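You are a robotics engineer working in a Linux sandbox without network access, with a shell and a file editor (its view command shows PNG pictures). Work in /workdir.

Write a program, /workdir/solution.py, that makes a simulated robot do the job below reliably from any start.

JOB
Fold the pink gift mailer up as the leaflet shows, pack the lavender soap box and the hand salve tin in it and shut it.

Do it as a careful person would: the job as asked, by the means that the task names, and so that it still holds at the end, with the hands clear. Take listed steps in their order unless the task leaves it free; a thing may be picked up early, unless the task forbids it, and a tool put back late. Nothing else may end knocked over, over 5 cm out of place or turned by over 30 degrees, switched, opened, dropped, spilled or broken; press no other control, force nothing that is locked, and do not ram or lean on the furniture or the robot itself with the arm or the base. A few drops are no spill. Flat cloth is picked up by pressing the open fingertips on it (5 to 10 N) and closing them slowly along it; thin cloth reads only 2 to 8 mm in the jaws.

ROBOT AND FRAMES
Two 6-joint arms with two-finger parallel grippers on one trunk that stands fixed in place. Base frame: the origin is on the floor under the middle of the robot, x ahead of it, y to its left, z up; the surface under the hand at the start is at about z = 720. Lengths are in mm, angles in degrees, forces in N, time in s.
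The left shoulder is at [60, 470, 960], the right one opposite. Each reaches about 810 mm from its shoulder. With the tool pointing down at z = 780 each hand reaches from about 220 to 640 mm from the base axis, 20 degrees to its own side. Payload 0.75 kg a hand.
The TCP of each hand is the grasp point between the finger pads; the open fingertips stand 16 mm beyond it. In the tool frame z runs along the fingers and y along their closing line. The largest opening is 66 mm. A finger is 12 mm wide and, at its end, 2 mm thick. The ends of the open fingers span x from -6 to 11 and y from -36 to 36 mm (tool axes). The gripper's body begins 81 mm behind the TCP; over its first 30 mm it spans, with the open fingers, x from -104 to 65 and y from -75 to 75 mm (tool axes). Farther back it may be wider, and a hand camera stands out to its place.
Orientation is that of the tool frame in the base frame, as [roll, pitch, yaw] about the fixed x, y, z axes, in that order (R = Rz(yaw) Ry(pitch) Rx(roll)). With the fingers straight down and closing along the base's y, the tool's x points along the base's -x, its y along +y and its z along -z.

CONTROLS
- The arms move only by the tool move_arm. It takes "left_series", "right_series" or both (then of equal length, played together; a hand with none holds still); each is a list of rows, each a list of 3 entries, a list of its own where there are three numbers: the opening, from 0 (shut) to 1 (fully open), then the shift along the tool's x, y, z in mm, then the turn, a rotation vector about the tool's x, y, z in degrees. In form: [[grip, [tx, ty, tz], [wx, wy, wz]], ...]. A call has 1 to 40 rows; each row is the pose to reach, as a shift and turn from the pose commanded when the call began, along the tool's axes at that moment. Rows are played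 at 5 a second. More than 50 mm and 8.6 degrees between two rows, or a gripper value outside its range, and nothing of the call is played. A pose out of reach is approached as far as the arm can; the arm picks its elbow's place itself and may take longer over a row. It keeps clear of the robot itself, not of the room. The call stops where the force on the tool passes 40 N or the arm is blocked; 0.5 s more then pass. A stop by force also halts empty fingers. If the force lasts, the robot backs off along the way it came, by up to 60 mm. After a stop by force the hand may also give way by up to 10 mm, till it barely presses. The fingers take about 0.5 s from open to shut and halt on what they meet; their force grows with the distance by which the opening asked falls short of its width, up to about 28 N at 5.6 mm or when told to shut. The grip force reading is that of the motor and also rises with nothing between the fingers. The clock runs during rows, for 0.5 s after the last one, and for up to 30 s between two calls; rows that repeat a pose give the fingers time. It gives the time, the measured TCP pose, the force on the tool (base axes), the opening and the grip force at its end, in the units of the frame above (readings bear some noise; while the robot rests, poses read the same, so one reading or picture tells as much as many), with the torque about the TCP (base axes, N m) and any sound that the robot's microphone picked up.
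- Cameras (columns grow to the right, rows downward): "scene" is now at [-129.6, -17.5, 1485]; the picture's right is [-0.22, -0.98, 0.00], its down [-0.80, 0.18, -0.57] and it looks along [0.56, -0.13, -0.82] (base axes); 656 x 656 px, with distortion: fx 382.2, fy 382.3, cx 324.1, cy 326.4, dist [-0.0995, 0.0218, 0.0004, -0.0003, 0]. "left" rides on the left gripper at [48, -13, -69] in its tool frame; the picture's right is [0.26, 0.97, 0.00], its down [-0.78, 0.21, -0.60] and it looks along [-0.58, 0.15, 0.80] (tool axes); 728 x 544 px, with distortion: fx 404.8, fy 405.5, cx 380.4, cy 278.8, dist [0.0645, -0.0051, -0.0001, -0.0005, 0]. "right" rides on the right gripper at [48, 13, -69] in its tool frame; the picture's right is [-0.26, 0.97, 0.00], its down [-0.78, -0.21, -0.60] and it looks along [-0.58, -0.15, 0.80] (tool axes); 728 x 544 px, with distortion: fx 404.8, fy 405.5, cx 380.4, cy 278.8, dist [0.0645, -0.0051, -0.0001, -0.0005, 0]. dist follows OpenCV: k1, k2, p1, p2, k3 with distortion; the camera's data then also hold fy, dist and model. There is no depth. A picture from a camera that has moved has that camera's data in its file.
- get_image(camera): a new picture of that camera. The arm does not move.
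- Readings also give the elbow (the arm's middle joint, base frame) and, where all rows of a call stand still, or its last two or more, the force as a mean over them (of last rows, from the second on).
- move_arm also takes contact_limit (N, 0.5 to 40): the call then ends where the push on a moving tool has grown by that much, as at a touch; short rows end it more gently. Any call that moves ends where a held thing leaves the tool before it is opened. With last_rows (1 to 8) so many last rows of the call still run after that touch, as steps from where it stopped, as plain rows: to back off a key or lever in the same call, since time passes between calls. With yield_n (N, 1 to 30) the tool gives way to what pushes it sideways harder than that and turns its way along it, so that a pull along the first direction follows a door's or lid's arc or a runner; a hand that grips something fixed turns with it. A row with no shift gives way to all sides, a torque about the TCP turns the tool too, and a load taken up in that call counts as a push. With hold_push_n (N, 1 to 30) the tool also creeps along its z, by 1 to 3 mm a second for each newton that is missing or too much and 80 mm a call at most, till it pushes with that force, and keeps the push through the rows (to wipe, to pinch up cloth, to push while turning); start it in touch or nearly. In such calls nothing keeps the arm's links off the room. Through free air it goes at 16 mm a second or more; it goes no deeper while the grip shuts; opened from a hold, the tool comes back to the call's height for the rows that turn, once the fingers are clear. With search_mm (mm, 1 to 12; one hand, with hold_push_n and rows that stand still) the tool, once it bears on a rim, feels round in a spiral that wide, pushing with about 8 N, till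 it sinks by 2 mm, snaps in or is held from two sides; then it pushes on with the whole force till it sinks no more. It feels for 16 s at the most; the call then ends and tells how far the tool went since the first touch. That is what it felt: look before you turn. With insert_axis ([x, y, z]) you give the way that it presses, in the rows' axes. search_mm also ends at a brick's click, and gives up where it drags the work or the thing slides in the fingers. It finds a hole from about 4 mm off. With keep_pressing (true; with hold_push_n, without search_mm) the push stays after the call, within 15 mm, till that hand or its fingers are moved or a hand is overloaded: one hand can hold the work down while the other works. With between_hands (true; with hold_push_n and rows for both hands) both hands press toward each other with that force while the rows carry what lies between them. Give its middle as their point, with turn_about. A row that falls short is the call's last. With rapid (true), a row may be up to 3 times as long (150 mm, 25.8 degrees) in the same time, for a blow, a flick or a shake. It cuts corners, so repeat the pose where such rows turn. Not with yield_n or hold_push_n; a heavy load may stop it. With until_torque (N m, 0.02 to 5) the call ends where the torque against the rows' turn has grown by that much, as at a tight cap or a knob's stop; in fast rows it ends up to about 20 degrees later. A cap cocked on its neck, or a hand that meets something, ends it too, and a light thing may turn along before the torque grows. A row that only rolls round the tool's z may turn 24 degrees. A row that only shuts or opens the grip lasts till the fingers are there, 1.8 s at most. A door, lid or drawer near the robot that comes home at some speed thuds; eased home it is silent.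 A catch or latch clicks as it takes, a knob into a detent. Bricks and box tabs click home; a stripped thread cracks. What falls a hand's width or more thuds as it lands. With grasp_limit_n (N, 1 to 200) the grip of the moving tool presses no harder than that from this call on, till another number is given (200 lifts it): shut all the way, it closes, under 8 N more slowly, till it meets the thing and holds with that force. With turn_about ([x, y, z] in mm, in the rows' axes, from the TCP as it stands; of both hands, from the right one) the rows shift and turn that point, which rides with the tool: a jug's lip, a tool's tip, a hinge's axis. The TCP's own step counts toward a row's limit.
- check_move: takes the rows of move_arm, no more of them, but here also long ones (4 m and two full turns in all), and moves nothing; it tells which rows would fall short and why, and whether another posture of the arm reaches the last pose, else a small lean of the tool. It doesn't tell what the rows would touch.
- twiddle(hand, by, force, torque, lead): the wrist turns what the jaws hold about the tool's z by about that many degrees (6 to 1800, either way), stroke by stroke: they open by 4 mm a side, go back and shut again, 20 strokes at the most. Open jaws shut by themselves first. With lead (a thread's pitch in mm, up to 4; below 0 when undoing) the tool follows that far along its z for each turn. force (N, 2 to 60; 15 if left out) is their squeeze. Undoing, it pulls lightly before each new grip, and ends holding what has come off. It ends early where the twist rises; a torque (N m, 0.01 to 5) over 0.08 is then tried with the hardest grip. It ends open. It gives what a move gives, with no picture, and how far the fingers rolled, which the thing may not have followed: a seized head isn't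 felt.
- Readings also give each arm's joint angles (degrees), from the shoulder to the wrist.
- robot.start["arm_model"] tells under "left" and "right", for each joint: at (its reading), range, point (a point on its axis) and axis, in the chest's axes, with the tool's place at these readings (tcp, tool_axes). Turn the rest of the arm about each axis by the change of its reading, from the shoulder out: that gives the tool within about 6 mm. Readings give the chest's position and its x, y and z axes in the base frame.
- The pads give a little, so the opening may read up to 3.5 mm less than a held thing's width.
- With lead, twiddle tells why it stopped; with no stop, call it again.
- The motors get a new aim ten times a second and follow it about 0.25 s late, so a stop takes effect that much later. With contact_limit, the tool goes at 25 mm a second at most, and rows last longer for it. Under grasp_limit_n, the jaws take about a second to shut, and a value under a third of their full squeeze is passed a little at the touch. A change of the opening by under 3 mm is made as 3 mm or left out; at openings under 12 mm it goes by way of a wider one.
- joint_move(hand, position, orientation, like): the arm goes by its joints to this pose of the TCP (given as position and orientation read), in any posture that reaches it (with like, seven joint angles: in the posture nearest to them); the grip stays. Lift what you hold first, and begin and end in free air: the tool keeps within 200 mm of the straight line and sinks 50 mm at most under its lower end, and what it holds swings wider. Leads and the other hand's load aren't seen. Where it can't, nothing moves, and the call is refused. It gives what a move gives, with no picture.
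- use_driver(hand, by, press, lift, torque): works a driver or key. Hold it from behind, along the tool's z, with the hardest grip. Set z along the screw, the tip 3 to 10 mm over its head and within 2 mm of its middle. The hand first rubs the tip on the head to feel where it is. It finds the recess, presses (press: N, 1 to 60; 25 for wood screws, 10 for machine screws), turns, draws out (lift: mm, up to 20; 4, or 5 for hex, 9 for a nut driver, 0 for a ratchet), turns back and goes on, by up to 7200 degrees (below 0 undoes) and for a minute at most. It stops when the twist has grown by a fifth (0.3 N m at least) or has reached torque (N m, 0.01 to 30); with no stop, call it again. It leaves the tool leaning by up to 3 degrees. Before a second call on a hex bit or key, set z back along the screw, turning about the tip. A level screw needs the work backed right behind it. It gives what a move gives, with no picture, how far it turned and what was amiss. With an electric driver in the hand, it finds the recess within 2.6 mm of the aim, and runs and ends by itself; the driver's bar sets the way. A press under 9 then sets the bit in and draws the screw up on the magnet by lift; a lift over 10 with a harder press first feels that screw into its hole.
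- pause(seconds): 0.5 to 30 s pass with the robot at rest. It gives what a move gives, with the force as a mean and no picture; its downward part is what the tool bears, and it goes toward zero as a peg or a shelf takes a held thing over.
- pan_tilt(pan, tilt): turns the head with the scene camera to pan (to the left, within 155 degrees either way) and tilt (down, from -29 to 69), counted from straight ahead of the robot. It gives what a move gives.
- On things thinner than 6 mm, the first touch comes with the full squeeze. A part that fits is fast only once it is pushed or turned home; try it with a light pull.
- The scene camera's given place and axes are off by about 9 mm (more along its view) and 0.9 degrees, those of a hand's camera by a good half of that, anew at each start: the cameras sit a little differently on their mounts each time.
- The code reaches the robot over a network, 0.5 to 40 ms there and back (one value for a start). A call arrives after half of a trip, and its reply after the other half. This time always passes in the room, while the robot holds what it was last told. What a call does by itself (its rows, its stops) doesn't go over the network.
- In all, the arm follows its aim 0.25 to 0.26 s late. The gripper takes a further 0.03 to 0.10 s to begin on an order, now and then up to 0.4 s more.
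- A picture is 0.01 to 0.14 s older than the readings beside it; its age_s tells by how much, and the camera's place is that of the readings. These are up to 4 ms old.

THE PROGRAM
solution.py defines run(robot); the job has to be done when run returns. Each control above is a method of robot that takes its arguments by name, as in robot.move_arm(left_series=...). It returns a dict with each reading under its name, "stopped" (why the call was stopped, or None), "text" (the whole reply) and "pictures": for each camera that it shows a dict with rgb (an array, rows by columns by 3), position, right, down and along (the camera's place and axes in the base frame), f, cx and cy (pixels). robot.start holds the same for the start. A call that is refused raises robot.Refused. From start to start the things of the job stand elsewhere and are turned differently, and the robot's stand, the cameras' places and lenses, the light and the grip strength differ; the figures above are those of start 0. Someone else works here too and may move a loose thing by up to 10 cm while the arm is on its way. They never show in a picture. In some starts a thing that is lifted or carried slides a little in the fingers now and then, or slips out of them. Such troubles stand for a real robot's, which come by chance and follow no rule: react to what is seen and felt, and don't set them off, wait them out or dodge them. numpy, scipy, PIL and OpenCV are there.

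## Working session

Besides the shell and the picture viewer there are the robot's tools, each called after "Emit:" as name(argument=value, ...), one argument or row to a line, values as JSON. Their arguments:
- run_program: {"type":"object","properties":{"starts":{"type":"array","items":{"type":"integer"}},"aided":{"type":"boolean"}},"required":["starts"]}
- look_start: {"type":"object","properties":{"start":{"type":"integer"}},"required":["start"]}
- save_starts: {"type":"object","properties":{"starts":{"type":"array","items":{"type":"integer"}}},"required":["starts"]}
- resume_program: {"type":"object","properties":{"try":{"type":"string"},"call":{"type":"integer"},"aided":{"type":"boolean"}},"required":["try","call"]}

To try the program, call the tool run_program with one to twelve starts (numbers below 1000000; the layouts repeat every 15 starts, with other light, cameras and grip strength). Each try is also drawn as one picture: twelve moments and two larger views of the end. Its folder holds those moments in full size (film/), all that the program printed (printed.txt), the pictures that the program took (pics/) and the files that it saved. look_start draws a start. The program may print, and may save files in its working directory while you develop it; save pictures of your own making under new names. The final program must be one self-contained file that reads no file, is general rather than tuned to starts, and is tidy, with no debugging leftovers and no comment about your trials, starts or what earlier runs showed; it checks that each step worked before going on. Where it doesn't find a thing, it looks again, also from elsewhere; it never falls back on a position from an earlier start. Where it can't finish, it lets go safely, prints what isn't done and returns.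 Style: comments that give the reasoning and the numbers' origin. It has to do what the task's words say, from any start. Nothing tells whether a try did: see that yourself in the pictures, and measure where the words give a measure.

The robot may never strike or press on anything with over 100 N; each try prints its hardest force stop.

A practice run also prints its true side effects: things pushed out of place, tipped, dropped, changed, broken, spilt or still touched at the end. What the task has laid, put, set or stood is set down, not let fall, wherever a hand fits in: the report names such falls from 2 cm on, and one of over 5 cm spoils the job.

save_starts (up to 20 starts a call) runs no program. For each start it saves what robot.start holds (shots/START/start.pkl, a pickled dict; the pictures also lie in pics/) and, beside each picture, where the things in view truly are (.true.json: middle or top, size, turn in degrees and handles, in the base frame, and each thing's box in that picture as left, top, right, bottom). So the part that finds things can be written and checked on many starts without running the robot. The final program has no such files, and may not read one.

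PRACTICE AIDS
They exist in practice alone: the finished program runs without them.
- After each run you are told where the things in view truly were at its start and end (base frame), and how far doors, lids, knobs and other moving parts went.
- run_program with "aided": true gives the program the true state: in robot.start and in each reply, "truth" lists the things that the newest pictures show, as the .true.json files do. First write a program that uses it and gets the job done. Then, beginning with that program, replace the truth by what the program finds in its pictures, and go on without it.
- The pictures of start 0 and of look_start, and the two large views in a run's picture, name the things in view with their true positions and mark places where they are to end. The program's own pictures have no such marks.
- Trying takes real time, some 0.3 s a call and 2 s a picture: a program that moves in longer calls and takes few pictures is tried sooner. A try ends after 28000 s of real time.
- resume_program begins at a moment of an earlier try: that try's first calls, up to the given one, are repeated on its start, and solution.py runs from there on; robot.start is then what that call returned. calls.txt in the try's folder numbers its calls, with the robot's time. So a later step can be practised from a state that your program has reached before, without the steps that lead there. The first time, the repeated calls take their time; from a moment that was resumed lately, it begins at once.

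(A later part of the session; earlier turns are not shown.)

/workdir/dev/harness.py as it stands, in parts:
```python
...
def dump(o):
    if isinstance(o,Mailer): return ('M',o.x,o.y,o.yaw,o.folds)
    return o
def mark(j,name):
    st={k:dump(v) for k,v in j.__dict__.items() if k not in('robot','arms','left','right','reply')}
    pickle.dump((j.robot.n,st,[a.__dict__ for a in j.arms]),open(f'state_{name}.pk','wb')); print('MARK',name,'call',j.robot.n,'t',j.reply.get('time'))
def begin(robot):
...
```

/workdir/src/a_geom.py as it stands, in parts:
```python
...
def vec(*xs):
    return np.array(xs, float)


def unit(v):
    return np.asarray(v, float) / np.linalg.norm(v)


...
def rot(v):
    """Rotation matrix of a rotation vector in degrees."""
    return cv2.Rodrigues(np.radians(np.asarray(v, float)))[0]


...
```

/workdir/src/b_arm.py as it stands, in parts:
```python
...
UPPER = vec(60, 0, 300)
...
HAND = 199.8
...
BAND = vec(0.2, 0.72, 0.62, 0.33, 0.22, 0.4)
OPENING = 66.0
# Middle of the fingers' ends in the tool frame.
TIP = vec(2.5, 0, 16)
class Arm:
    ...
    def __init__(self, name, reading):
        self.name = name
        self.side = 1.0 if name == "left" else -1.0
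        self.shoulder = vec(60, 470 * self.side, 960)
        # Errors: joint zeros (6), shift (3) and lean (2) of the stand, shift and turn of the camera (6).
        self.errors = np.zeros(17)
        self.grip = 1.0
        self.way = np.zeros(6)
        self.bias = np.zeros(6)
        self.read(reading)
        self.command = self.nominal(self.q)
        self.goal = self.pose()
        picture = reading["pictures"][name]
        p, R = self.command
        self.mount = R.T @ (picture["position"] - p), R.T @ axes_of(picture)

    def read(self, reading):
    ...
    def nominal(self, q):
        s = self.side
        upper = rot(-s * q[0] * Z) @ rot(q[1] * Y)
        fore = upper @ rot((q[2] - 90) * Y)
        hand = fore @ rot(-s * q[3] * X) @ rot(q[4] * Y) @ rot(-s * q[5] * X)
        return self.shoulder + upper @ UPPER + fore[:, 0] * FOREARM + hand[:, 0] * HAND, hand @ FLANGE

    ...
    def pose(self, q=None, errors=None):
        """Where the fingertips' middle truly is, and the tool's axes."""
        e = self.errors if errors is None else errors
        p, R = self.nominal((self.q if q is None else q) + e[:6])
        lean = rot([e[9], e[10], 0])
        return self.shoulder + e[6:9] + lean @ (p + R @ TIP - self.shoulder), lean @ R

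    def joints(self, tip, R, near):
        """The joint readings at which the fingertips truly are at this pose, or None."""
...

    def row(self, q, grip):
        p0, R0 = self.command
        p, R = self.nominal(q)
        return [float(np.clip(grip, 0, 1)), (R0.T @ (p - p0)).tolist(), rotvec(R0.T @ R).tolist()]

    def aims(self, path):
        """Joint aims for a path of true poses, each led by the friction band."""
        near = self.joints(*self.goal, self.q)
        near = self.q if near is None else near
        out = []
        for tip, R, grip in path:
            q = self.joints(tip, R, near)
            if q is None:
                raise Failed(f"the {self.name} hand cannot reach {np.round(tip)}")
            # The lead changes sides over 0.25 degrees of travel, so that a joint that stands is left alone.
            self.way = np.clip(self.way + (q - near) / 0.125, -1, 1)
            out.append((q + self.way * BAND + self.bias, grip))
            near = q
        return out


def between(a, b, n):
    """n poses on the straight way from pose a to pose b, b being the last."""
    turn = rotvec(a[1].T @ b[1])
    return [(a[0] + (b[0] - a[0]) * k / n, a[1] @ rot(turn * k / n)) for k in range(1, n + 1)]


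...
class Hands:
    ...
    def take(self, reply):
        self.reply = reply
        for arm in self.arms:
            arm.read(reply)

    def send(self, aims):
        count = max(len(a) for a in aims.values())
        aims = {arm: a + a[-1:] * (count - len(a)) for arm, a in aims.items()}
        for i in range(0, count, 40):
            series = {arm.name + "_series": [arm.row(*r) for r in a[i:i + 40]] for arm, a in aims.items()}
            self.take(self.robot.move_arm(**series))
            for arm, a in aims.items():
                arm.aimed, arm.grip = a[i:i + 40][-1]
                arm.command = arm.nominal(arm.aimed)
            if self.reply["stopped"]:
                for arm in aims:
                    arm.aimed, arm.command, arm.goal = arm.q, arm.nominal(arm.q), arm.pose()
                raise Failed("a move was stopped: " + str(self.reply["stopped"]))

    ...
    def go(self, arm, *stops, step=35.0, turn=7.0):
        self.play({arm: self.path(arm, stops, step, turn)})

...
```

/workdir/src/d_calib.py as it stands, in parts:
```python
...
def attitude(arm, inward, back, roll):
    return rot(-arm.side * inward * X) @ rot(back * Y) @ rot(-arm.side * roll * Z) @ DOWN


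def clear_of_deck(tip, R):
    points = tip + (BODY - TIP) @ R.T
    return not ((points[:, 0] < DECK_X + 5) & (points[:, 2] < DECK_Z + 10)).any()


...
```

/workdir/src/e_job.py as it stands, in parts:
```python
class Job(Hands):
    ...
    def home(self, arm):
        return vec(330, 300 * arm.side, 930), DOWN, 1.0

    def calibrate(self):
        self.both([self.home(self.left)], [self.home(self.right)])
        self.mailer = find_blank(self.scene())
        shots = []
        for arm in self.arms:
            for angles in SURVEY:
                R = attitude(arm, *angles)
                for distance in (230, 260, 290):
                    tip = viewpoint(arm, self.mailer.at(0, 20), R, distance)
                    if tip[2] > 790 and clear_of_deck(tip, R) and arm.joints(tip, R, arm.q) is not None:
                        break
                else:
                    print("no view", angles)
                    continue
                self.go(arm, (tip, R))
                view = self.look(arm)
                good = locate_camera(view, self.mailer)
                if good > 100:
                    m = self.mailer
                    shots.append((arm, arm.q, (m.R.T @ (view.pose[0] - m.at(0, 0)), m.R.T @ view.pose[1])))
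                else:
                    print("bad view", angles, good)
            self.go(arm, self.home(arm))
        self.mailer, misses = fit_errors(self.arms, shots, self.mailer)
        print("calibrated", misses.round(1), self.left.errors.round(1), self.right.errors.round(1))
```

```bash
cd /workdir && cat dev/harness.py dev/build.py dev/errmodel.py dev/mont.py; ls dev runs; cat dev/e3.py | head -80
```

```text
import pickle, time, sys
np.set_printoptions(precision=1, suppress=True, linewidth=220)
class Spy:
    def __init__(s, robot, n=0):
        s.r=robot; s.start=robot.start; s.Refused=robot.Refused; s.n=n; s.truth={}; s.job=None
    def __getattr__(s, name):
        f=getattr(s.r,name)
        def call(**kw):
            r=f(**kw); s.n+=1
            for t in r.get('truth') or []: s.truth[t['name'].replace('pink gift mailer ','')]=dict(t,n=s.n)
            if name=='move_arm':
                for l in r['text'].split('\n'):
                    if not l.startswith(('time','left_','right_','chest','head','left joints','right joints')): print('   MSG',s.n,l[:200])
            if name=='get_image' and s.job is not None:
                c=kw['camera']; j=s.job; arm=getattr(j,c) if c!='scene' else None
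                pickle.dump(dict(pic=r['pictures'][c],cam=c,pose=arm.camera() if arm else getattr(j,'scene_pose',None),truth=r.get('truth'),hands=[(*a.pose(),a.width) for a in j.arms],mailer=(lambda m:(m.x,m.y,m.yaw,dict(m.folds)))(j.mailer) if getattr(j,'mailer',None) else None),open(f'p{s.n:03d}_{c}.pkl','wb'))
                cv2.imwrite(f'p{s.n:03d}_{c}.png',r['pictures'][c]['rgb'][...,::-1])
            return r
        return call
def dump(o):
    if isinstance(o,Mailer): return ('M',o.x,o.y,o.yaw,o.folds)
    return o
def mark(j,name):
    st={k:dump(v) for k,v in j.__dict__.items() if k not in('robot','arms','left','right','reply')}
    pickle.dump((j.robot.n,st,[a.__dict__ for a in j.arms]),open(f'state_{name}.pk','wb')); print('MARK',name,'call',j.robot.n,'t',j.reply.get('time'))
def begin(robot):
    if not RESUME:
        j=Job(Spy(robot))
    else:
        n,st,arms=pickle.loads(RESUME); j=Job.__new__(Job); j.robot=Spy(robot,n); j.arms=(Arm.__new__(Arm),Arm.__new__(Arm)); j.left,j.right=j.arms
        for a,d in zip(j.arms,arms): a.__dict__.update(d)
        for k,v in st.items(): setattr(j,k,Mailer(*v[1:]) if isinstance(v,tuple) and len(v) and isinstance(v[0],str) and v[0]=='M' else v)
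        j.reply=robot.start
    j.robot.job=j
    return j
SHORT={'front wall':'F','back wall':'B','lid':'lid','tuck flap':'tuck','right front ear':'rfe','right back ear':'rbe','left front ear':'lfe','left back ear':'lbe','right outer wall':'rO','right wall top':'rT','right inner wall':'rI','left outer wall':'lO','left wall top':'lT','left inner wall':'lI','right lid wing':'rW','left lid wing':'lW'}
def T(j,tag='',*arms):
    t=j.robot.truth; m=t.get('pink gift mailer'); n=j.robot.n
    s=f"[{n}] {tag}: "+' '.join(f"{v}={t[k]['now']:.0f}" for k,v in SHORT.items() if k in t and t[k]['n']==n and abs(t[k]['now'])>.6)
    if m: s+=f" | box {m['centre']} {m['yaw']} tilt {m['tilt']}".replace('.0','')
    M=j.mailer
    for a in arms: s+=f" | {a.name[0]} at {M.R.T@(a.pose()[0]-M.at(0,0))} miss {M.R.T@(a.pose()[0]-a.goal[0])} F {M.R.T@a.force} w {a.width}"
    print(s)
import sys,glob,pickle
exp=sys.argv[1]; res=None
if len(sys.argv)>2:
    res=open(glob.glob(f'/workdir/runs/{sys.argv[2]}*/state_{sys.argv[3]}.pk')[0],'rb').read(); print('resume',glob.glob(f'/workdir/runs/{sys.argv[2]}*/state_{sys.argv[3]}.pk')[0],'call',pickle.loads(res)[0])
s=''.join(open(f).read() for f in sorted(glob.glob('/workdir/src/[a-y]_*.py')))+f'RESUME={res!r}\n'+open('/workdir/dev/harness.py').read()+open(f'/workdir/dev/{exp}.py').read()
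compile(s,'solution.py','exec'); open('/workdir/solution.py','w').write(s)
exec(open('/workdir/dev/vis0.py').read())
from scipy.optimize import least_squares
np.set_printoptions(precision=2)
def axes(h,q):
    p,R,(S,E,W),Rs=fk(h,q,True); s=SIDE[h]
    return [S,S,E,W,W,W],[np.array([0,0,-s]),Rs[0][:,1],Rs[0][:,1],-s*Rs[2][:,0],Rs[3][:,1],-s*Rs[4][:,0]],p,R,(S,E,W)
def tau(h,q):
    O,A,p,R,(S,E,W)=axes(h,q)
    M=[(0.79,S+(E-S)*.7,1),(0.32,E+(W-E)*.35,2),(0.41,E+(W-E)*.85,3),(0.115,W+R[:,2]*45,4),(0.6,p+R@[-12,0,-100],5)]
    return np.array([sum(m*np.cross((c-O[j])/1000,[0,0,-9.81])@A[j] for m,c,l in M if l>=j) for j in range(6)])
if __name__=='__main__':
  for run in ('007_start12','007_start5'):
    for h in ('left','right'):
        D=[d for d in pickle.load(open(f'runs/{run}/cal.pk','rb')) if d['h']==h and d['k']>140]
        for d in D:
            d['q']=q6(d['last'],h); d['t']=tau(h,d['q']); p=np.array(d['last'][h+'_position']);R=rpy(d['last'][h+'_orientation']); d['q']=ik(h,p,R,d['q'])
            d['c']=R.T@(d['C0']-p); d['Rc']=R.T@d['R0']
        for name,use in (('off',[1,0,0,0]),('off+comp',[1,1,0,0]),('off+comp+bl',[1,1,1,0]),('off+comp+base',[1,1,0,1]),('all',[1,1,1,1])):
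            def f(x,prior=True):
                r=[]
                for d in D:
                    q=d['q']+x[6:12]+use[1]*x[12:18]*d['t']+use[2]*x[18:24]*np.tanh(d['t']/.05); p,R=fk(h,q)
                    if use[3]: B=rv([x[27],x[28],0]); S=np.array([60,470*SIDE[h],960]); p=S+B@(p-S)+x[24:27]; R=B@R
                    C=p+R@(d['c']+x[:3]); Rc=R@rv(x[3:6])@d['Rc']; dR=d['R']@Rc.T
                    tip=p+R[:,2]*16
                    r.append(np.r_[d['C']+dR@(tip-C)-tip,vr(dR)*3])
                r=np.array(r)
                return np.r_[r.ravel(),x[:3]*.1,x[3:6]*1.0,x[6:]*.1] if prior else r
            s=least_squares(f,np.zeros(29),loss='soft_l1'); r=f(s.x,False); x=s.x
            print(run,h,name,'rms',r.std(0)/[1,1,1,3,3,3],'cam',x[:6],'off',x[6:12],*(['comp',x[13:18]] if use[1] else []),*(['bl',x[19:24]] if use[2] else []),*(['base',x[24:]] if use[3] else []))
  print(np.array([d['t'] for d in D[:6]]))
import sys
from PIL import Image, ImageDraw
def mont(files,cols=2,scale=1.0,out='/workdir/pics/m.png',rot=False,crop=None):
    ims=[Image.open(f).convert('RGB') for f in files]
    if crop: ims=[i.crop(crop) for i in ims]
    ims=[i.rotate(180) if rot else i for i in ims]
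    ims=[i.resize((int(i.width*scale),int(i.height*scale)),Image.LANCZOS) for i in ims]
    w=max(i.width for i in ims);h=max(i.height for i in ims)
    W=Image.new('RGB',(cols*w,((len(ims)+cols-1)//cols)*h))
    for k,(i,f) in enumerate(zip(ims,files)):
        ImageDraw.Draw(i).text((3,3),f.split('/')[-1],fill=(255,255,0)); W.paste(i,((k%cols)*w,(k//cols)*h))
    W.save(out)
if __name__=='__main__':
    a=sys.argv[1:]; rot='-r' in a; a=[x for x in a if x!='-r']
    mont(a[2:],int(a[0]),float(a[1]),rot=rot)
dev:
avg.pkl
base.py
build.py
bundle.py
calfit.py
e1.py
e2.py
e3.py
errmodel.py
harness.py
kin.py
mont.py
t1.py
vis0.py

runs:
002_start1
003_start12
004_start12
005_start12
006_start12
007_start12
007_start5
008_start12
009_start12
010_start12
def run(robot):
    j=begin(robot); m=j.mailer; L,R=j.arms; log=[]; rng=np.random.default_rng(0)
    for pl,pr in (((m.at(-70,-20,90),attitude(L,25,0,0)),(m.at(220,0,90),attitude(R,0,0,0))),((m.at(-220,50,90),attitude(L,40,10,40)),(m.at(60,100,100),attitude(R,35,-10,60)))):
        j.both([pl],[pr]); q0={a:a.joints(*a.goal,a.q) for a in j.arms}
        if not log:
          for a in j.arms:
            p,A=a.nominal(q0[a]); r=j.robot.joint_move(hand=a.name,position=p.tolist(),orientation=Rotation.from_matrix(A).as_euler('xyz',degrees=True).tolist()); print(r['text'][:200].replace('\n',' ; ')); j.take(r); a.command=(p,A)
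        pat=np.r_[np.arange(0,2.1,.25),np.arange(1.75,-2.1,-.25),np.arange(-1.75,.1,.25)]
        for d in pat:
            j.send({a:[(q0[a]+d*np.array([.7,1,-1,1,.7,1]),1.0)] for a in j.arms})
            log.append([(a.name,a.aimed,a.q,a.force,np.array(j.reply[a.name+'_wrist_torque'])) for a in j.arms])
    for i in range(2):
        E=np.array([l[i][1]-l[i][2] for l in log])
        for half in (slice(0,33),slice(33,66)):
            print((E[half].mean(0)*100).round())
    for k in range(6): print(k,' '.join(f'{100*e:4.0f}' for e in E[33:,k]))
    for k in range(6):
        j.take(j.robot.pause(seconds=1.0)); print(100*(R.aimed-R.q),R.pose()[0]-R.goal[0])
    pickle.dump(log,open('log.pk','wb'))
```

View /workdir/start0/pics/000_scene.png

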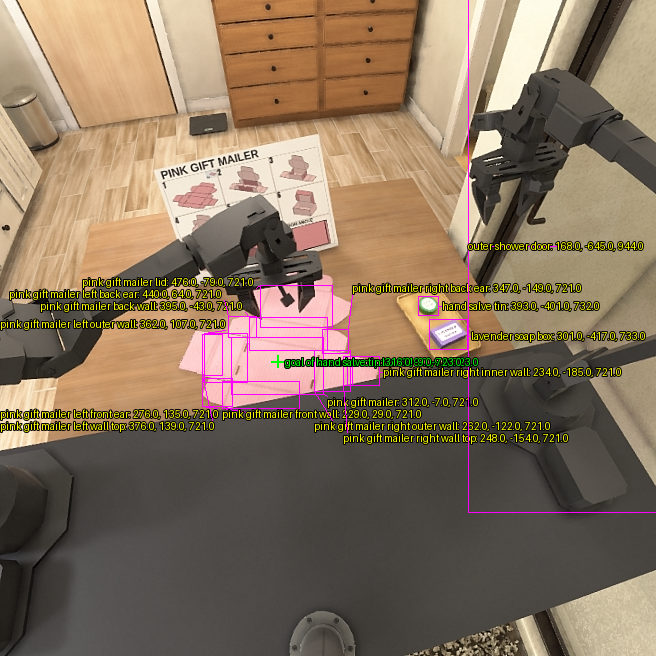

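```bash
cd /workdir && ls pics start0 start0/pics shots/12 shots/12/pics runs/010_start12 runs/008_start12; cat shots/12/pics/000_scene.true.json | python3 -c "
import json,sys
d=json.load(sys.stdin)
for t in (d if isinstance(d,list) else d.get('things',d)): print(t)
"; cat dev/e1.py dev/e2.py
```

```text
pics:
a.png
all.png
m.png

runs/008_start12:
calls.txt
film
film.png
p002_scene.pkl
p002_scene.png
p004_left.pkl
p004_left.png
p006_left.pkl
p006_left.png
p008_left.pkl
p008_left.png
p010_left.pkl
p010_left.png
p012_left.pkl
p012_left.png
p014_left.pkl
p014_left.png
p017_right.pkl
p017_right.png
p019_right.pkl
p019_right.png
p021_right.pkl
p021_right.png
p023_right.pkl
p023_right.png
p025_right.pkl
p025_right.png
p027_right.pkl
p027_right.png
pics
printed.txt
solution.py
state_cal.pk

runs/010_start12:
calls.txt
film
film.png
log.pk
printed.txt
solution.py

shots/12:
pics
start.pkl

shots/12/pics:
000_left.json
000_left.png
000_left.true.json
000_right.json
000_right.png
000_right.true.json
000_scene.json
000_scene.png
000_scene.true.json

start0:
pics

start0/pics:
000_left.json
000_left.png
000_right.json
000_right.png
000_scene.json
000_scene.png
{'name': 'pink gift mailer', 'centre': [321.0, -16.0, 721.0], 'size': [186.0, 118.0, 3.0], 'yaw': -89.0, 'tilt': 0, 'foot_top_z': [720.0, 723.0], 'box': [204, 325, 281, 387]}
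{'name': 'lavender soap box', 'centre': [329.0, -363.0, 733.0], 'size': [75.0, 50.0, 19.0], 'yaw': -86.0, 'tilt': 0, 'foot_top_z': [724.0, 743.0], 'box': [331, 291, 361, 315]}
{'name': 'pink gift mailer inside', 'top': [325.0, -16.0, 723.0], 'size': [142.0, 91.0], 'yaw': -89.0}
{'name': 'hand salve tin', 'centre': [422.0, -363.0, 732.0], 'size': [49.0, 49.0, 17.0], 'yaw': -90.0, 'tilt': 0, 'foot_top_z': [724.0, 741.0], 'box': [324, 276, 340, 290]}
{'name': 'pink gift mailer front wall', 'centre': [231.0, -18.0, 721.0], 'moves': 'turns', 'axis': [-0.01, 1.0, 0.0], 'pivot': [262.0, -17.0, 721.0], 'now': 0.0, 'shut_open': [90.0, 0.0], 'box': [218, 357, 284, 395]}
{'name': 'pink gift mailer right front ear', 'centre': [233.0, -134.0, 721.0], 'handles': [[237.0, -154.0, 721.0]], 'moves': 'turns', 'axis': [-1.0, -0.01, 0.0], 'pivot': [231.0, -107.0, 721.0], 'now': -0.0, 'shut_open': [90.0, 0.0], 'box': [280, 349, 302, 366]}
{'name': 'pink gift mailer right outer wall', 'centre': [322.0, -141.0, 721.0], 'moves': 'turns', 'axis': [-1.0, -0.01, 0.0], 'pivot': [322.0, -110.0, 721.0], 'now': -0.0, 'shut_open': [90.0, 0.0], 'box': [264, 316, 301, 357]}
{'name': 'pink gift mailer back wall', 'centre': [411.0, -15.0, 721.0], 'moves': 'turns', 'axis': [0.01, -1.0, 0.0], 'pivot': [380.0, -16.0, 721.0], 'now': -0.0, 'shut_open': [90.0, 0.0], 'box': [199, 311, 262, 351]}
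{'name': 'pink gift mailer left front ear', 'centre': [230.0, 99.0, 721.0], 'handles': [[234.0, 119.0, 721.0]], 'moves': 'turns', 'axis': [1.0, 0.01, 0.0], 'pivot': [228.0, 72.0, 721.0], 'now': -0.0, 'shut_open': [90.0, 0.0], 'box': [199, 387, 222, 405]}
{'name': 'pink gift mailer right wall top', 'centre': [323.0, -176.0, 721.0], 'moves': 'turns', 'axis': [-1.0, -0.01, 0.0], 'pivot': [323.0, -173.0, 721.0], 'now': 0.0, 'shut_open': [90.0, 0.0], 'box': [283, 316, 302, 346]}
{'name': 'pink gift mailer left outer wall', 'centre': [319.0, 109.0, 721.0], 'moves': 'turns', 'axis': [1.0, 0.01, 0.0], 'pivot': [319.0, 77.0, 721.0], 'now': -0.0, 'shut_open': [90.0, 0.0], 'box': [182, 352, 217, 398]}
{'name': 'pink gift mailer right back ear', 'centre': [411.0, -131.0, 721.0], 'handles': [[408.0, -152.0, 721.0]], 'moves': 'turns', 'axis': [-1.0, -0.01, 0.0], 'pivot': [413.0, -105.0, 721.0], 'now': 0.0, 'shut_open': [90.0, 0.0], 'box': [255, 307, 279, 325]}
{'name': 'outer shower door', 'centre': [168.0, -645.0, 944.0], 'handles': [[415.0, -602.0, 1050.0]], 'moves': 'slides', 'axis': [-1.0, 0.0, 0.0], 'now': 0.0, 'shut_open': [0.0, 580.0], 'box': [376, -13, 664, 404]}
{'name': 'bamboo gift tray', 'centre': [374.0, -363.0, 725.0], 'size': [125.0, 210.0, 11.0], 'yaw': -90.0, 'tilt': 0, 'foot_top_z': [720.0, 731.0], 'box': [307, 266, 372, 326]}
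{'name': 'pink gift mailer right inner wall', 'centre': [323.0, -210.0, 721.0], 'handles': [[324.0, -234.0, 721.0]], 'moves': 'turns', 'axis': [-1.0, -0.01, 0.0], 'pivot': [323.0, -179.0, 721.0], 'now': 0.0, 'shut_open': [90.0, 0.0], 'box': [285, 309, 320, 345]}
{'name': 'pink gift mailer left wall top', 'centre': [319.0, 144.0, 721.0], 'moves': 'turns', 'axis': [1.0, 0.01, 0.0], 'pivot': [319.0, 140.0, 721.0], 'now': 0.0, 'shut_open': [90.0, 0.0], 'box': [180, 363, 194, 397]}
def body_ok(p,R):
    P=np.array([[x,y,z] for x,y,z in [(-37,75,-80),(-37,-75,-80),(32,75,-80),(32,-75,-80),(32,75,-102),(32,-75,-102),(-37,75,-102),(-37,-75,-102),(66,25,-80),(66,-25,-80),(-118,30,-120),(-118,-30,-120),(-95,30,-94),(-95,-30,-94),(0,36,16),(0,-36,16),(0,0,-200),(40,0,-200),(-40,0,-200)]])@R.T+p
    return P[:,2].min()>745 and not ((P[:,0]<200)&(P[:,2]<860)).any() and P[:,0].max()<600
def run(robot):
    b=Bot(robot); rng=np.random.default_rng(1)
    home={'left':[330,330,950],'right':[330,-330,950]}
    b.go(left=(home['left'],DOWN),right=(home['right'],DOWN))
    for h in ('left','right'):
        s=SIDE[h]; k=0
        while k<26:
            R=rv([-s*rng.uniform(-10,50),rng.uniform(-25,35),0])@rv([0,0,-s*rng.uniform(-70,140)])@DOWN
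            al=R@[-0.58,0.15*s,0.8]
            if al[2]>-0.6: continue
            tgt=np.array([350+rng.uniform(-50,50),rng.uniform(-60,60),722]); C=tgt-al*rng.uniform(190,300); p=C-R@[48,-13*s,-69]
            p0,R0=b.cmd[h]; w=vr(R0.T@R); ok=True
            for t in np.linspace(0,1,15):
                pp,RR=p0+(p-p0)*t,R0@rv(w*t); q=ik(h,pp,RR,q6(b.last,h))
                if q is None or (q<LIM[:,0]+8).any() or (q>LIM[:,1]-4).any() or q[2]<30 or q[4]<15 or not body_ok(pp,RR): ok=False;break
            if not ok: continue
            b.go(**{h:(p,R)}); b.pic(h); k+=1
        b.go(**{h:(b.cmd[h][0]+[0,0,60],b.cmd[h][1])})
        b.go(**{h:(home[h],DOWN)})
        for g in (0.75,0.5,0.25,0.0,1):
            b.go(n=3,**{h:([330,s*150,800],DOWN,g)}); b.pic(h)
        b.go(**{h:(home[h],DOWN)})
def run(robot):
    j=begin(robot); t=time.time(); j.calibrate(); m=j.mailer; print(m.x,m.y,m.yaw,time.time()-t); j.go(j.left,j.home(j.left)); mark(j,'cal')
    L,R=j.arms
    j.go(L,(m.at(-30,0,30),attitude(L,25,0,0),1.0)); T(j,'above',L)
    j.settle(L); T(j,'settled',L)
    j.go(L,(m.at(-30,0,30),attitude(L,0,0,0),1.0)); j.settle(L); T(j,'settled',L)
    for z in (15,8,5,3,1,-2,-5,-10,-15,-20):
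        j.go(L,(m.at(-30,0,z),)); T(j,f'z{z}',L)
    j.go(L,(m.at(-30,0,60),),j.home(L))
    j.go(R,(m.at(240,0,30),attitude(R,0,0,0),0.0)); j.settle(R); T(j,'settled',R)
    for z in (15,8,5,3,1,-2,-5,-10,-15):
        j.go(R,(m.at(240,0,z),)); T(j,f'z{z}',R)
```

View /workdir/pics/all.png

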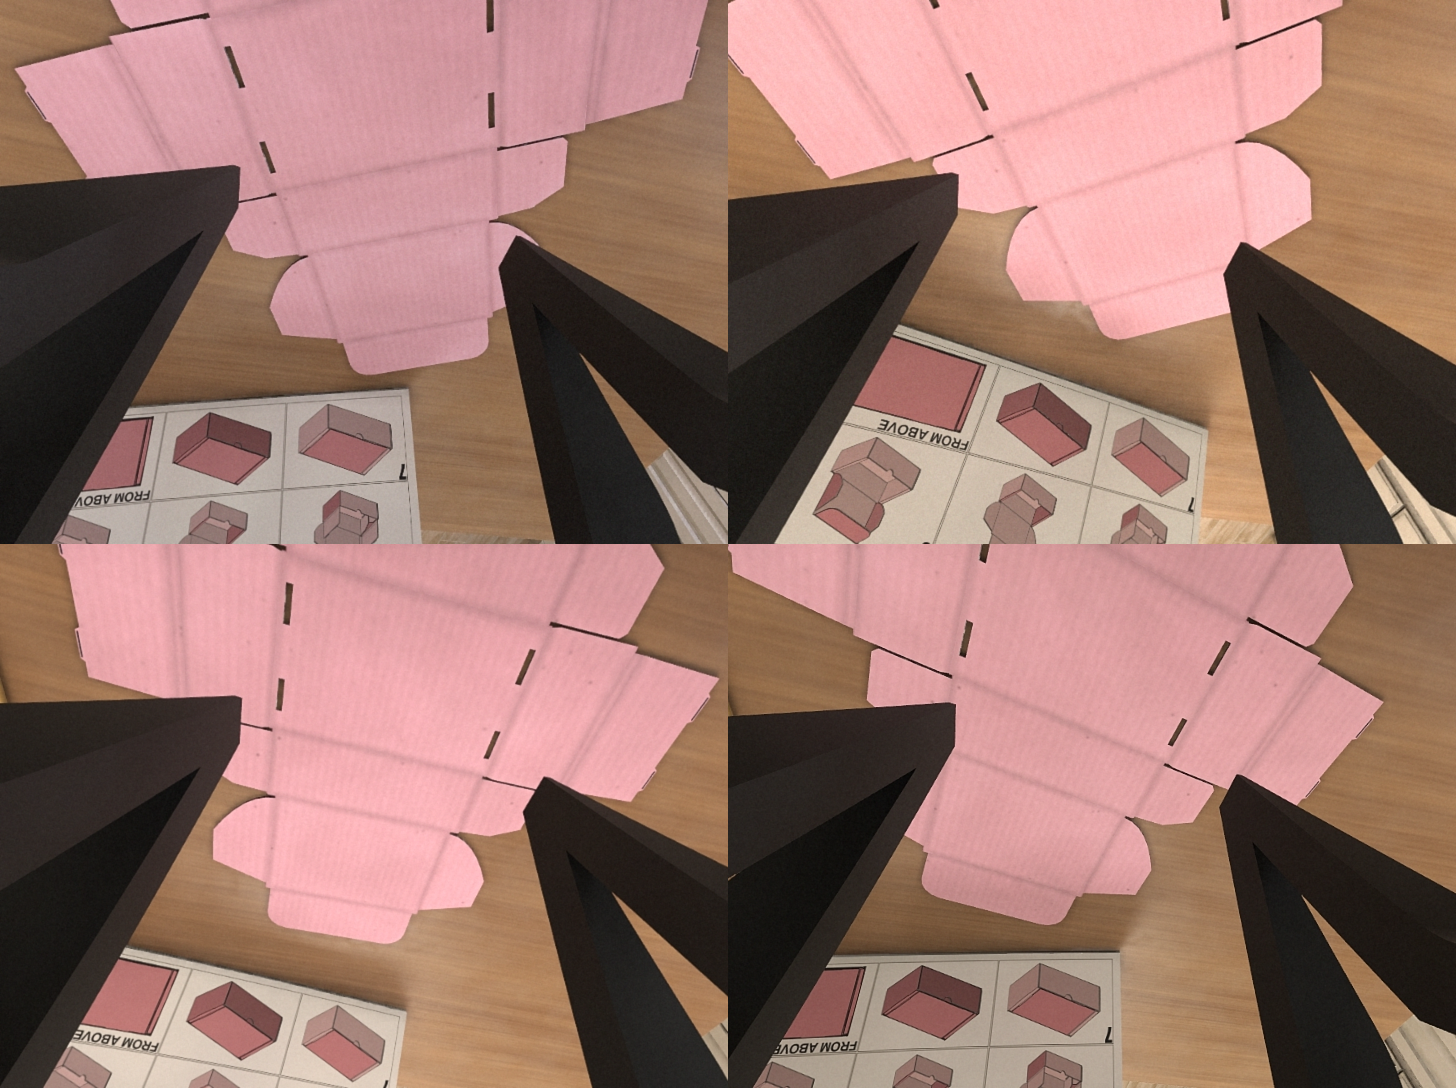

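```bash
cd /workdir && python3 - <<'E'
import json,glob
for s in range(15):
    d=json.load(open(f'shots/{s}/pics/000_scene.true.json'))
    d=d if isinstance(d,list) else d.get('things',d)
    g={t['name']:t for t in d}
    f=lambda n:(g[n]['centre'][:2],g[n].get('yaw')) if n in g else None
    print(s,f('pink gift mailer'),'soap',f('lavender soap box'),'tin',f('hand salve tin'),'tray',f('bamboo gift tray'),[ (n,g[n].get('centre')) for n in g if 'mailer' not in n and n not in('lavender soap box','hand salve tin','bamboo gift tray')])
E
python3 dev/mont.py 3 0.6 runs/008_start12/p0*_left.png
```

```text
0 ([312.0, -7.0], -114.0) soap ([301.0, -417.0], -76.0) tin ([393.0, -401.0], -80.0) tray None [('outer shower door', [168.0, -645.0, 944.0])]
1 ([300.0, -2.0], -65.0) soap ([330.0, -369.0], -87.0) tin ([423.0, -371.0], -91.0) tray None []
2 ([350.0, -28.0], -55.0) soap ([315.0, -350.0], -93.0) tin ([407.0, -362.0], -97.0) tray ([360.0, -356.0], -97.0) []
3 ([303.0, -16.0], -66.0) soap ([325.0, -408.0], -46.0) tin ([396.0, -349.0], -50.0) tray None []
4 ([343.0, -14.0], -122.0) soap ([310.0, -356.0], -87.0) tin ([403.0, -357.0], -91.0) tray None []
5 ([302.0, -43.0], -125.0) soap ([311.0, -372.0], -88.0) tin ([404.0, -375.0], -92.0) tray None [('outer shower door', [168.0, -645.0, 944.0])]
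6 ([354.0, 16.0], -121.0) soap ([346.0, -347.0], -63.0) tin ([431.0, -310.0], -67.0) tray ([387.0, -329.0], -67.0) []
7 ([309.0, 9.0], -59.0) soap ([311.0, -385.0], -60.0) tin ([394.0, -344.0], -64.0) tray None []
8 ([353.0, 21.0], -128.0) soap ([321.0, -373.0], -96.0) tin ([412.0, -389.0], -100.0) tray None []
9 ([304.0, -26.0], -100.0) soap ([317.0, -348.0], -84.0) tin ([410.0, -345.0], -88.0) tray ([362.0, -347.0], -88.0) []
10 ([335.0, 12.0], -65.0) soap ([337.0, -379.0], -92.0) tin ([430.0, -389.0], -96.0) tray ([382.0, -384.0], -96.0) [('outer shower door', [168.0, -645.0, 944.0])]
11 ([308.0, -51.0], -116.0) soap ([306.0, -375.0], -84.0) tin ([399.0, -371.0], -88.0) tray ([351.0, -373.0], -88.0) [('outer shower door', [168.0, -645.0, 944.0])]
12 ([321.0, -16.0], -89.0) soap ([329.0, -363.0], -86.0) tin ([422.0, -363.0], -90.0) tray ([374.0, -363.0], -90.0) [('outer shower door', [168.0, -645.0, 944.0])]
13 ([311.0, -41.0], -69.0) soap ([307.0, -368.0], -77.0) tin ([399.0, -354.0], -81.0) tray None [('outer shower door', [168.0, -645.0, 944.0])]
14 ([345.0, -11.0], -117.0) soap ([314.0, -383.0], -86.0) tin ([407.0, -383.0], -90.0) tray ([359.0, -383.0], -90.0) []
```

```bash
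cd /workdir && python3 - <<'E'
import re
s=open('src/b_arm.py').read()
s=s.replace('''        self.bias = np.zeros(6)
''','''        self.bias = np.zeros(6)
        self.log = []
''')
s=s.replace('''    def row(self, q, grip):''','''    def load(self, q):
        """Torque of the arm's weight on each joint (N m), from the maker's link masses."""
        s = self.side
        upper = rot(-s * q[0] * Z) @ rot(q[1] * Y)
        fore = upper @ rot((q[2] - 90) * Y)
        p, R = self.nominal(q)
        elbow, wrist = self.shoulder + upper @ UPPER, p - HAND * R[:, 2]
        pivots = [self.shoulder, self.shoulder, elbow, wrist, wrist, wrist]
        axes = [-s * Z, upper[:, 1], upper[:, 1], -s * fore[:, 0], (fore @ rot(-s * q[3] * X))[:, 1], -s * R[:, 2]]
        masses = [(0.79, 0.3 * self.shoulder + 0.7 * elbow, 1), (0.73, 0.37 * elbow + 0.63 * wrist, 2),
                  (0.115, wrist + 45 * R[:, 2], 4), (0.6, p + R @ vec(-12, 0, -100), 5)]
        return np.array([sum(-9.81e-3 * m * np.cross(axes[j], at - pivots[j])[2] for m, at, last in masses if last >= j)
                         for j in range(6)])

    def row(self, q, grip):''')
s=s.replace("out.append((q + self.way * BAND + self.bias, grip))","out.append((q + self.way * BAND - SAG * self.load(q) + self.bias, grip))")
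s=s.replace('OPENING = 66.0\n','''# Degrees by which each joint sags for each N m of the arm's own weight.
SAG = vec(0, 0.165, 0.16, 0, 0, 0)
OPENING = 66.0
''')
s=s.replace('''                arm.command = arm.nominal(arm.aimed)
            if self.reply''','''                arm.command = arm.nominal(arm.aimed)
                arm.log.append((arm.aimed, arm.q, arm.way, arm.load(arm.q), arm.force))
            if self.reply''')
s=s.replace('''    def send(self, aims):''','''    def anchor(self, arm):
        """Rows count from the commanded pose, which is never told; a joint move to a given pose fixes it."""
        p, R = arm.command = arm.nominal(arm.q)
        arm.aimed = arm.q
        self.take(self.robot.joint_move(hand=arm.name, position=p.tolist(), like=np.insert(arm.q, 2, 0).tolist(),
                                        orientation=Rotation.from_matrix(R).as_euler("xyz", degrees=True).tolist()))

    def send(self, aims):''')
open('src/b_arm.py','w').write(s)
s=open('src/e_job.py').read()
s=s.replace('''    def calibrate(self):
''','''    def calibrate(self):
        for arm in self.arms:
            self.anchor(arm)
''')
open('src/e_job.py','w').write(s)
E
cat > dev/e4.py <<'E'
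def run(robot):
    j=begin(robot); j.calibrate(); m=j.mailer; print(m.x,m.y,m.yaw); mark(j,'cal')
    rng=np.random.default_rng(0)
    for a in j.arms:
        k=0
        while k<14:
            R=attitude(a,rng.uniform(0,55),rng.uniform(-25,25),rng.uniform(-40,100)); p=vec(rng.uniform(280,480),a.side*rng.uniform(-60,200),rng.uniform(780,830))
            near=a.q; ok=True
            for pp,RR in between(a.goal,(p,R),12):
                near=a.joints(pp,RR,near)
                if near is None or not clear_of_deck(pp,RR) or near[4]<12: ok=False; break
            if not ok: continue
            j.go(a,(p,R)); k+=1; e=[a.pose()[0]-p]
            for _ in range(2):
                p=p+unit(rng.normal(size=3))*12
                if a.joints(p,R,a.q) is None or not clear_of_deck(p,R): break
                j.go(a,(p,),step=6); e.append(a.pose()[0]-p)
            print(a.name,*e)
        j.go(a,j.home(a))
    pickle.dump([a.log for a in j.arms],open('log.pk','wb'))
E
python3 dev/build.py e4
```

```text
(no output)
```

Emit:
run_program(
  starts=[12,5],
  aided=true,
)

```text
start 12: the program crashed; ended at 134 s after 89 calls; force stops 0; side effects: none; picture: runs/011_start12/film.png
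truly, at the start (base frame, mm): pink gift mailer middle [321.0, -16.0, 721.0], turned -89.0 degrees; lavender soap box middle [329.0, -363.0, 733.0], turned -86.0 degrees; pink gift mailer inside top [325.0, -16.0, 723.0], turned -89.0 degrees; hand salve tin middle [422.0, -363.0, 732.0], turned -90.0 degrees; pink gift mailer front wall middle [231.0, -18.0, 721.0], turned to 0.0 degrees (shut 90.0, open 0.0); pink gift mailer right front ear middle [233.0, -134.0, 721.0], turned to -0.0 degrees (shut 90.0, open 0.0); pink gift mailer right outer wall middle [322.0, -141.0, 721.0], turned to -0.0 degrees (shut 90.0, open 0.0); pink gift mailer back wall middle [411.0, -15.0, 721.0], turned to -0.0 degrees (shut 90.0, open 0.0); pink gift mailer left front ear middle [230.0, 99.0, 721.0], turned to -0.0 degrees (shut 90.0, open 0.0); pink gift mailer right wall top middle [323.0, -176.0, 721.0], turned to 0.0 degrees (shut 90.0, open 0.0); pink gift mailer left outer wall middle [319.0, 109.0, 721.0], turned to -0.0 degrees (shut 90.0, open 0.0); pink gift mailer right back ear middle [411.0, -131.0, 721.0], turned to 0.0 degrees (shut 90.0, open 0.0); outer shower door middle [168.0, -645.0, 944.0], slid to 0.0 (shut 0.0, open 580.0); bamboo gift tray middle [374.0, -363.0, 725.0], turned -90.0 degrees; pink gift mailer right inner wall middle [323.0, -210.0, 721.0], turned to 0.0 degrees (shut 90.0, open 0.0); pink gift mailer left wall top middle [319.0, 144.0, 721.0], turned to 0.0 degrees (shut 90.0, open 0.0)
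truly, at the end (base frame, mm): pink gift mailer middle [321.0, -16.0, 721.0], turned -89.0 degrees; lavender soap box middle [329.0, -363.0, 733.0], turned -86.0 degrees; pink gift mailer inside top [325.0, -16.0, 723.0], turned -89.0 degrees; hand salve tin middle [422.0, -363.0, 732.0], turned -90.0 degrees; pink gift mailer right outer wall middle [322.0, -141.0, 721.0], turned to -0.0 degrees (shut 90.0, open 0.0); pink gift mailer right wall top middle [323.0, -176.0, 721.0], turned to 0.0 degrees (shut 90.0, open 0.0); pink gift mailer right front ear middle [233.0, -134.0, 721.0], turned to -0.0 degrees (shut 90.0, open 0.0); pink gift mailer right inner wall middle [323.0, -210.0, 721.0], turned to 0.0 degrees (shut 90.0, open 0.0); pink gift mailer right back ear middle [411.0, -131.0, 721.0], turned to 0.0 degrees (shut 90.0, open 0.0); pink gift mailer front wall middle [231.0, -18.0, 721.0], turned to 0.0 degrees (shut 90.0, open 0.0); pink gift mailer back wall middle [411.0, -15.0, 721.0], turned to -0.0 degrees (shut 90.0, open 0.0); pink gift mailer right lid wing middle [502.0, -119.0, 721.0], turned to 0.0 degrees (shut 90.0, open 0.0); pink gift mailer lid middle [500.0, -14.0, 721.0], turned to -0.0 degrees (shut 90.0, open 0.0); pink gift mailer left outer wall middle [319.0, 109.0, 721.0], turned to -0.0 degrees (shut 90.0, open 0.0); pink gift mailer left front ear middle [230.0, 99.0, 721.0], turned to -0.0 degrees (shut 90.0, open 0.0); bamboo gift tray middle [374.0, -363.0, 725.0], turned -90.0 degrees
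truly, parts that move: pink gift mailer front wall turns from 90 (shut) to 0 (open) degrees: 0 at the start, 0 to 0 on the way, 0 at the end; pink gift mailer right front ear turns from 90 (shut) to 0 (open) degrees: -0 at the start, -0 to -0 on the way, -0 at the end; pink gift mailer right outer wall turns from 90 (shut) to 0 (open) degrees: -0 at the start, -0 to -0 on the way, -0 at the end; pink gift mailer back wall turns from 90 (shut) to 0 (open) degrees: -0 at the start, -0 to -0 on the way, -0 at the end; pink gift mailer left front ear turns from 90 (shut) to 0 (open) degrees: -0 at the start, -0 to -0 on the way, -0 at the end; pink gift mailer right wall top turns from 90 (shut) to 0 (open) degrees: 0 at the start, 0 to 0 on the way, 0 at the end; pink gift mailer left outer wall turns from 90 (shut) to 0 (open) degrees: -0 at the start, -0 to -0 on the way, -0 at the end; pink gift mailer right back ear turns from 90 (shut) to 0 (open) degrees: 0 at the start, 0 to 0 on the way, 0 at the end
no view (10, 25, -55)
no view (50, -10, 30)
no view (10, 25, -55)
no view (50, -10, 30)
calibrated [0.1 0.1 0.1 0.1 0.2 0.3 0.3 0.3 0.2 0.3 0.2 0.1] [-0.4 -0.5 -0.4  1.8 -1.4 -0.6 -0.3  1.5 -0.6  0.   0.7 -5.4 -1.1  5.9 -0.2  0.2  0.1] [-0.6 -0.2  0.1  1.4 -0.9 -2.2  0.3 -1.5  0.8  0.1  0.2 -4.1 -0.3  2.1 -0.4  0.1 -0.1]
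325.60636869843444 -17.168664483491387 -89.49046592826151
MARK cal call 30 t 41.8
left [-1.6  1.8 -1.6] [-2.1  1.1 -3. ] [0.3 1.  0.5]
left [-2.8  0.9 -3.1] [-3.3  1.7 -3.1] [-0.6  1.  -2.3]
left [ 0.5 -0.3  0.8] [-0.7  1.5 -1.1] [-0.7  0.2  1.9]
left [ 0.7 -0.9  0.2] [ 1.5  0.5 -0. ] [-0.6  1.  -1.6]
left [-0.5 -0.   0.2] [-0.2  0.3 -0.6] [ 0.  -0.4  1.6]
left [ 0.1 -1.1  0.8] [-0.2  0.1 -0.7] [-0.7  1.4 -1.3]
left [1.7 0.9 1.1] [-0.1  0.2 -0.7] [ 1.6 -0.  -0.3]
left [ 0.5 -0.1  0.5] [-0.8  1.4 -2. ] [ 0.   0.3 -0.4]
left [-1.9 -1.3 -1.5] [-2.4 -1.4 -0.6] [ 1.6  0.6 -0.2]
left [ 0.4  1.2 -0.7] [-2.2  1.7 -1. ] [-0.2  0.2 -0.6]
left [0.4 0.5 1.7] [1.3 0.3 1.1] [-2.1  0.4 -1.2]
left [-0.2 -0.4 -0.5] [ 0.2 -0.5  0.5] [2.  0.3 0.2]
left [ 1.6 -0.   1. ] [1.1 0.6 0.4] [ 0.5 -1.5  3.2]
left [ 1.5 -0.5  1. ] [0.3 0.4 0.3] [1.3 1.4 0.1]
right [-1.  -0.5  1.7] [-0.6 -0.9  0. ] [-1.2 -1.3 -1.4]
right [-1.  -2.5  2.8] [-0.6 -1.1 -1. ] [ 0.2 -0.5  2.2]
right [-0.3  1.1 -0.9] [-2.   0.9 -1.8] [1.1 1.7 1.2]
right [ 0.8 -1.3  0.5] [-0.2 -0.1 -0.3] [-0.3 -0.4 -0.5]
right [-0.4 -1.1 -2. ] [-0.4 -1.3 -1. ] [-1.7 -0.2 -1.8]
Traceback (most recent call last):
  File "solution.py", line 632, in run
    j.go(a,(p,R)); k+=1; e=[a.pose()[0]-p]
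    ~~~~^^^^^^^^^
  File "solution.py", line 251, in go
    self.play({arm: self.path(arm, stops, step, turn)})
    ~~~~~~~~~^^^^^^^^^^^^^^^^^^^^^^^^^^^^^^^^^^^^^^^^^^
  File "solution.py", line 234, in play
    self.send(aims)
    ~~~~~~~~~^^^^^^
  File "solution.py", line 219, in send
    self.take(self.robot.move_arm(**series))
              ~~~~~~~~~~~~~~~~~~~^^^^^^^^^^
  File "solution.py", line 585, in call
    r=f(**kw); s.n+=1
Refused: row 1 steps farther than a row can; nothing moved

start 5: the program ran to its end; ended at 165 s after 117 calls; force stops 0; side effects: none; picture: runs/011_start5/film.png
truly, at the start (base frame, mm): pink gift mailer middle [302.0, -43.0, 721.0], turned -125.0 degrees; lavender soap box middle [311.0, -372.0, 733.0], turned -88.0 degrees; pink gift mailer inside top [306.0, -45.0, 723.0], turned -125.0 degrees; hand salve tin middle [404.0, -375.0, 732.0], turned -92.0 degrees; pink gift mailer left outer wall middle [374.0, 59.0, 721.0], turned to -0.0 degrees (shut 90.0, open 0.0); pink gift mailer back wall middle [376.0, -95.0, 721.0], turned to -0.0 degrees (shut 90.0, open 0.0); pink gift mailer left back ear middle [442.0, 1.0, 721.0], turned to 0.0 degrees (shut 90.0, open 0.0); pink gift mailer left wall top middle [394.0, 88.0, 721.0], turned to 0.0 degrees (shut 90.0, open 0.0); pink gift mailer front wall middle [229.0, 9.0, 721.0], turned to 0.0 degrees (shut 90.0, open 0.0); pink gift mailer left front ear middle [296.0, 103.0, 721.0], turned to -0.0 degrees (shut 90.0, open 0.0); pink gift mailer left inner wall middle [414.0, 116.0, 721.0], turned to 0.0 degrees (shut 90.0, open 0.0); pink gift mailer left lid wing middle [510.0, -61.0, 721.0], turned to 0.0 degrees (shut 90.0, open 0.0);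 pink gift mailer lid middle [449.0, -146.0, 721.0], turned to -0.0 degrees (shut 90.0, open 0.0); pink gift mailer right outer wall middle [230.0, -145.0, 721.0], turned to -0.0 degrees (shut 90.0, open 0.0); pink gift mailer right back ear middle [308.0, -189.0, 721.0], turned to 0.0 degrees (shut 90.0, open 0.0); outer shower door middle [168.0, -645.0, 944.0], slid to 0.0 (shut 0.0, open 580.0)
truly, at the end (base frame, mm): pink gift mailer middle [302.0, -43.0, 721.0], turned -125.0 degrees; lavender soap box middle [311.0, -372.0, 733.0], turned -88.0 degrees; pink gift mailer inside top [306.0, -45.0, 723.0], turned -125.0 degrees; hand salve tin middle [404.0, -375.0, 732.0], turned -92.0 degrees; bamboo gift tray middle [356.0, -374.0, 725.0], turned -92.0 degrees; pink gift mailer right lid wing middle [389.0, -233.0, 721.0], turned to 0.0 degrees (shut 90.0, open 0.0); pink gift mailer right back ear middle [308.0, -189.0, 721.0], turned to 0.0 degrees (shut 90.0, open 0.0); pink gift mailer right inner wall middle [190.0, -202.0, 721.0], turned to 0.0 degrees (shut 90.0, open 0.0); pink gift mailer right wall top middle [210.0, -174.0, 721.0], turned to 0.0 degrees (shut 90.0, open 0.0); pink gift mailer right outer wall middle [230.0, -145.0, 721.0], turned to -0.0 degrees (shut 90.0, open 0.0); pink gift mailer lid middle [449.0, -146.0, 721.0], turned to -0.0 degrees (shut 90.0, open 0.0); pink gift mailer left front ear middle [296.0, 103.0, 721.0], turned to -0.0 degrees (shut 90.0, open 0.0); pink gift mailer left inner wall middle [414.0, 116.0, 721.0], turned to 0.0 degrees (shut 90.0, open 0.0); pink gift mailer back wall middle [376.0, -95.0, 721.0], turned to -0.0 degrees (shut 90.0, open 0.0); pink gift mailer tuck flap middle [519.0, -195.0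, 721.0], turned to -0.0 degrees (shut 90.0, open 0.0); pink gift mailer left wall top middle [394.0, 88.0, 721.0], turned to 0.0 degrees (shut 90.0, open 0.0)
truly, parts that move: pink gift mailer left outer wall turns from 90 (shut) to 0 (open) degrees: -0 at the start, -0 to -0 on the way, -0 at the end; pink gift mailer back wall turns from 90 (shut) to 0 (open) degrees: -0 at the start, -0 to -0 on the way, -0 at the end; pink gift mailer left back ear turns from 90 (shut) to 0 (open) degrees: 0 at the start, 0 to 0 on the way, 0 at the end; pink gift mailer left wall top turns from 90 (shut) to 0 (open) degrees: 0 at the start, 0 to 0 on the way, 0 at the end; pink gift mailer front wall turns from 90 (shut) to 0 (open) degrees: 0 at the start, 0 to 0 on the way, 0 at the end; pink gift mailer left front ear turns from 90 (shut) to 0 (open) degrees: -0 at the start, -0 to -0 on the way, -0 at the end; pink gift mailer left inner wall turns from 90 (shut) to 0 (open) degrees: 0 at the start, 0 to 0 on the way, 0 at the end; pink gift mailer left lid wing turns from 90 (shut) to 0 (open) degrees: 0 at the start, 0 to 0 on the way, 0 at the end
no view (10, 25, -55)
no view (50, -10, 30)
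bad view (40, 25, 70) 0
no view (50, -10, 30)
calibrated [0.2 0.1 0.1 0.2 0.3 0.4 0.4 0.2 0.3 0.2 0.2 0.3] [-1.1 -0.3 -0.1  3.6 -0.1  0.9  0.2  1.5 -0.5 -0.   0.2  1.4  3.2  1.5  0.2 -0.1 -0.1] [-0.8 -0.2 -0.1  1.7  0.8  1.1 -0.2 -1.5 -0.8  0.1  0.2 -0.9 -1.3  2.3  0.5 -0.5  0.1]
302.4925442015449 -44.467375830016366 -125.46873563592683
MARK cal call 32 t 44.4
left [-1.6  1.6 -4. ] [-2.9 -0.4 -3.3] [ 0.1  1.9 -0.6]
left [ 0.5  0.2 -0.6] [-1.  -2.4  0.6] [1.1 1.4 0.6]
left [1.1 1.6 1.5] [ 0.5  2.  -1. ] [1.3 1.1 0.9]
left [-0.8 -0.3  0.8] [-1.2 -2.2  1. ] [-1.2  1.4 -2.3]
left [-1.3 -1.   1.6] [ 1.3  0.9 -0.8] [ 0.5  1.6 -1.7]
left [-1.1 -0.4  1. ] [ 0.3 -0.5  1.4] [ 0.4  0.8 -0.1]
left [-0.4  0.2  0.6] [ 0.8  0.7 -1.2] [-0.9  0.1  0.2]
left [-0.2  0.8  0.2] [1.6 1.3 0.8] [ 0.3  2.  -0.8]
left [-2.6  1.5 -3.2] [-0.5  1.8 -3. ] [ 0.1  2.2 -1.5]
left [0.4 0.3 1.6] [ 1.3  1.1 -2.6] [-1.2 -0.4  0.7]
left [ 0.2  2.  -2.1] [ 0.4  2.7 -0.5]
left [-0.5 -1.6  0.3] [2.  0.2 0.8] [ 0.5  1.3 -0.7]
left [-2.8 -0.6 -1.7] [-0.4 -1.8  0.5] [ 1.4  2.5 -0.8]
left [ 1.2  1.3 -1.8] [-2.   0.4 -1.1] [ 1.4 -0.2 -1. ]
right [0.1 0.5 2.6] [0.  1.5 1.3] [ 0.3 -2.3 -1.9]
right [ 1.6 -0.3  1.8] [0.7 0.4 0. ] [0.9 0.8 2.7]
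right [-1.3  2.2  3.1] [-1.7  1.4 -1.3] [-3.6 -1.5 -3.6]
right [-0.2 -0.4 -1.3] [-0.6  1.5 -1.6] [1.  0.2 0.4]
right [ 1.6 -1.4  0.3] [ 0.6 -2.  -2.2] [ 0.5 -0.5  1.4]
right [-1.3  1.1  2.5] [ 1.4 -0.3  3.4] [-2.1 -0.3 -3.1]
right [ 4.3 -4.2 -1.4] [2.9 0.9 0.7] [ 0.5 -2.  -0.3]
right [-0.3  2.6  0.9] [3.  0.4 1.5] [ 1.2 -1.6 -2.8]
right [-1.2 -2.8 -0.4] [-0.8 -1.1 -0.5] [-0.5 -1.3 -0.5]
right [ 0.9 -0.9  1.5] [1.1 0.3 0.3] [-1.3 -0.2 -2.2]
right [-0.6 -1.4 -1.4] [-1.4  0.9  0.3] [ 0.5 -2.1 -1.6]
right [-1.  -0.5 -0.4] [-0.2 -0.1 -0.5] [ 0.5 -1.9 -0.9]
right [ 0.6  0.8 -1. ] [ 0.   0.2 -0.8] [ 2.3 -0.7  0.7]
right [-0.9  1.8 -0.1] [-1.6 -0.5 -2.6] [-0.5 -0.1 -1.4]
```

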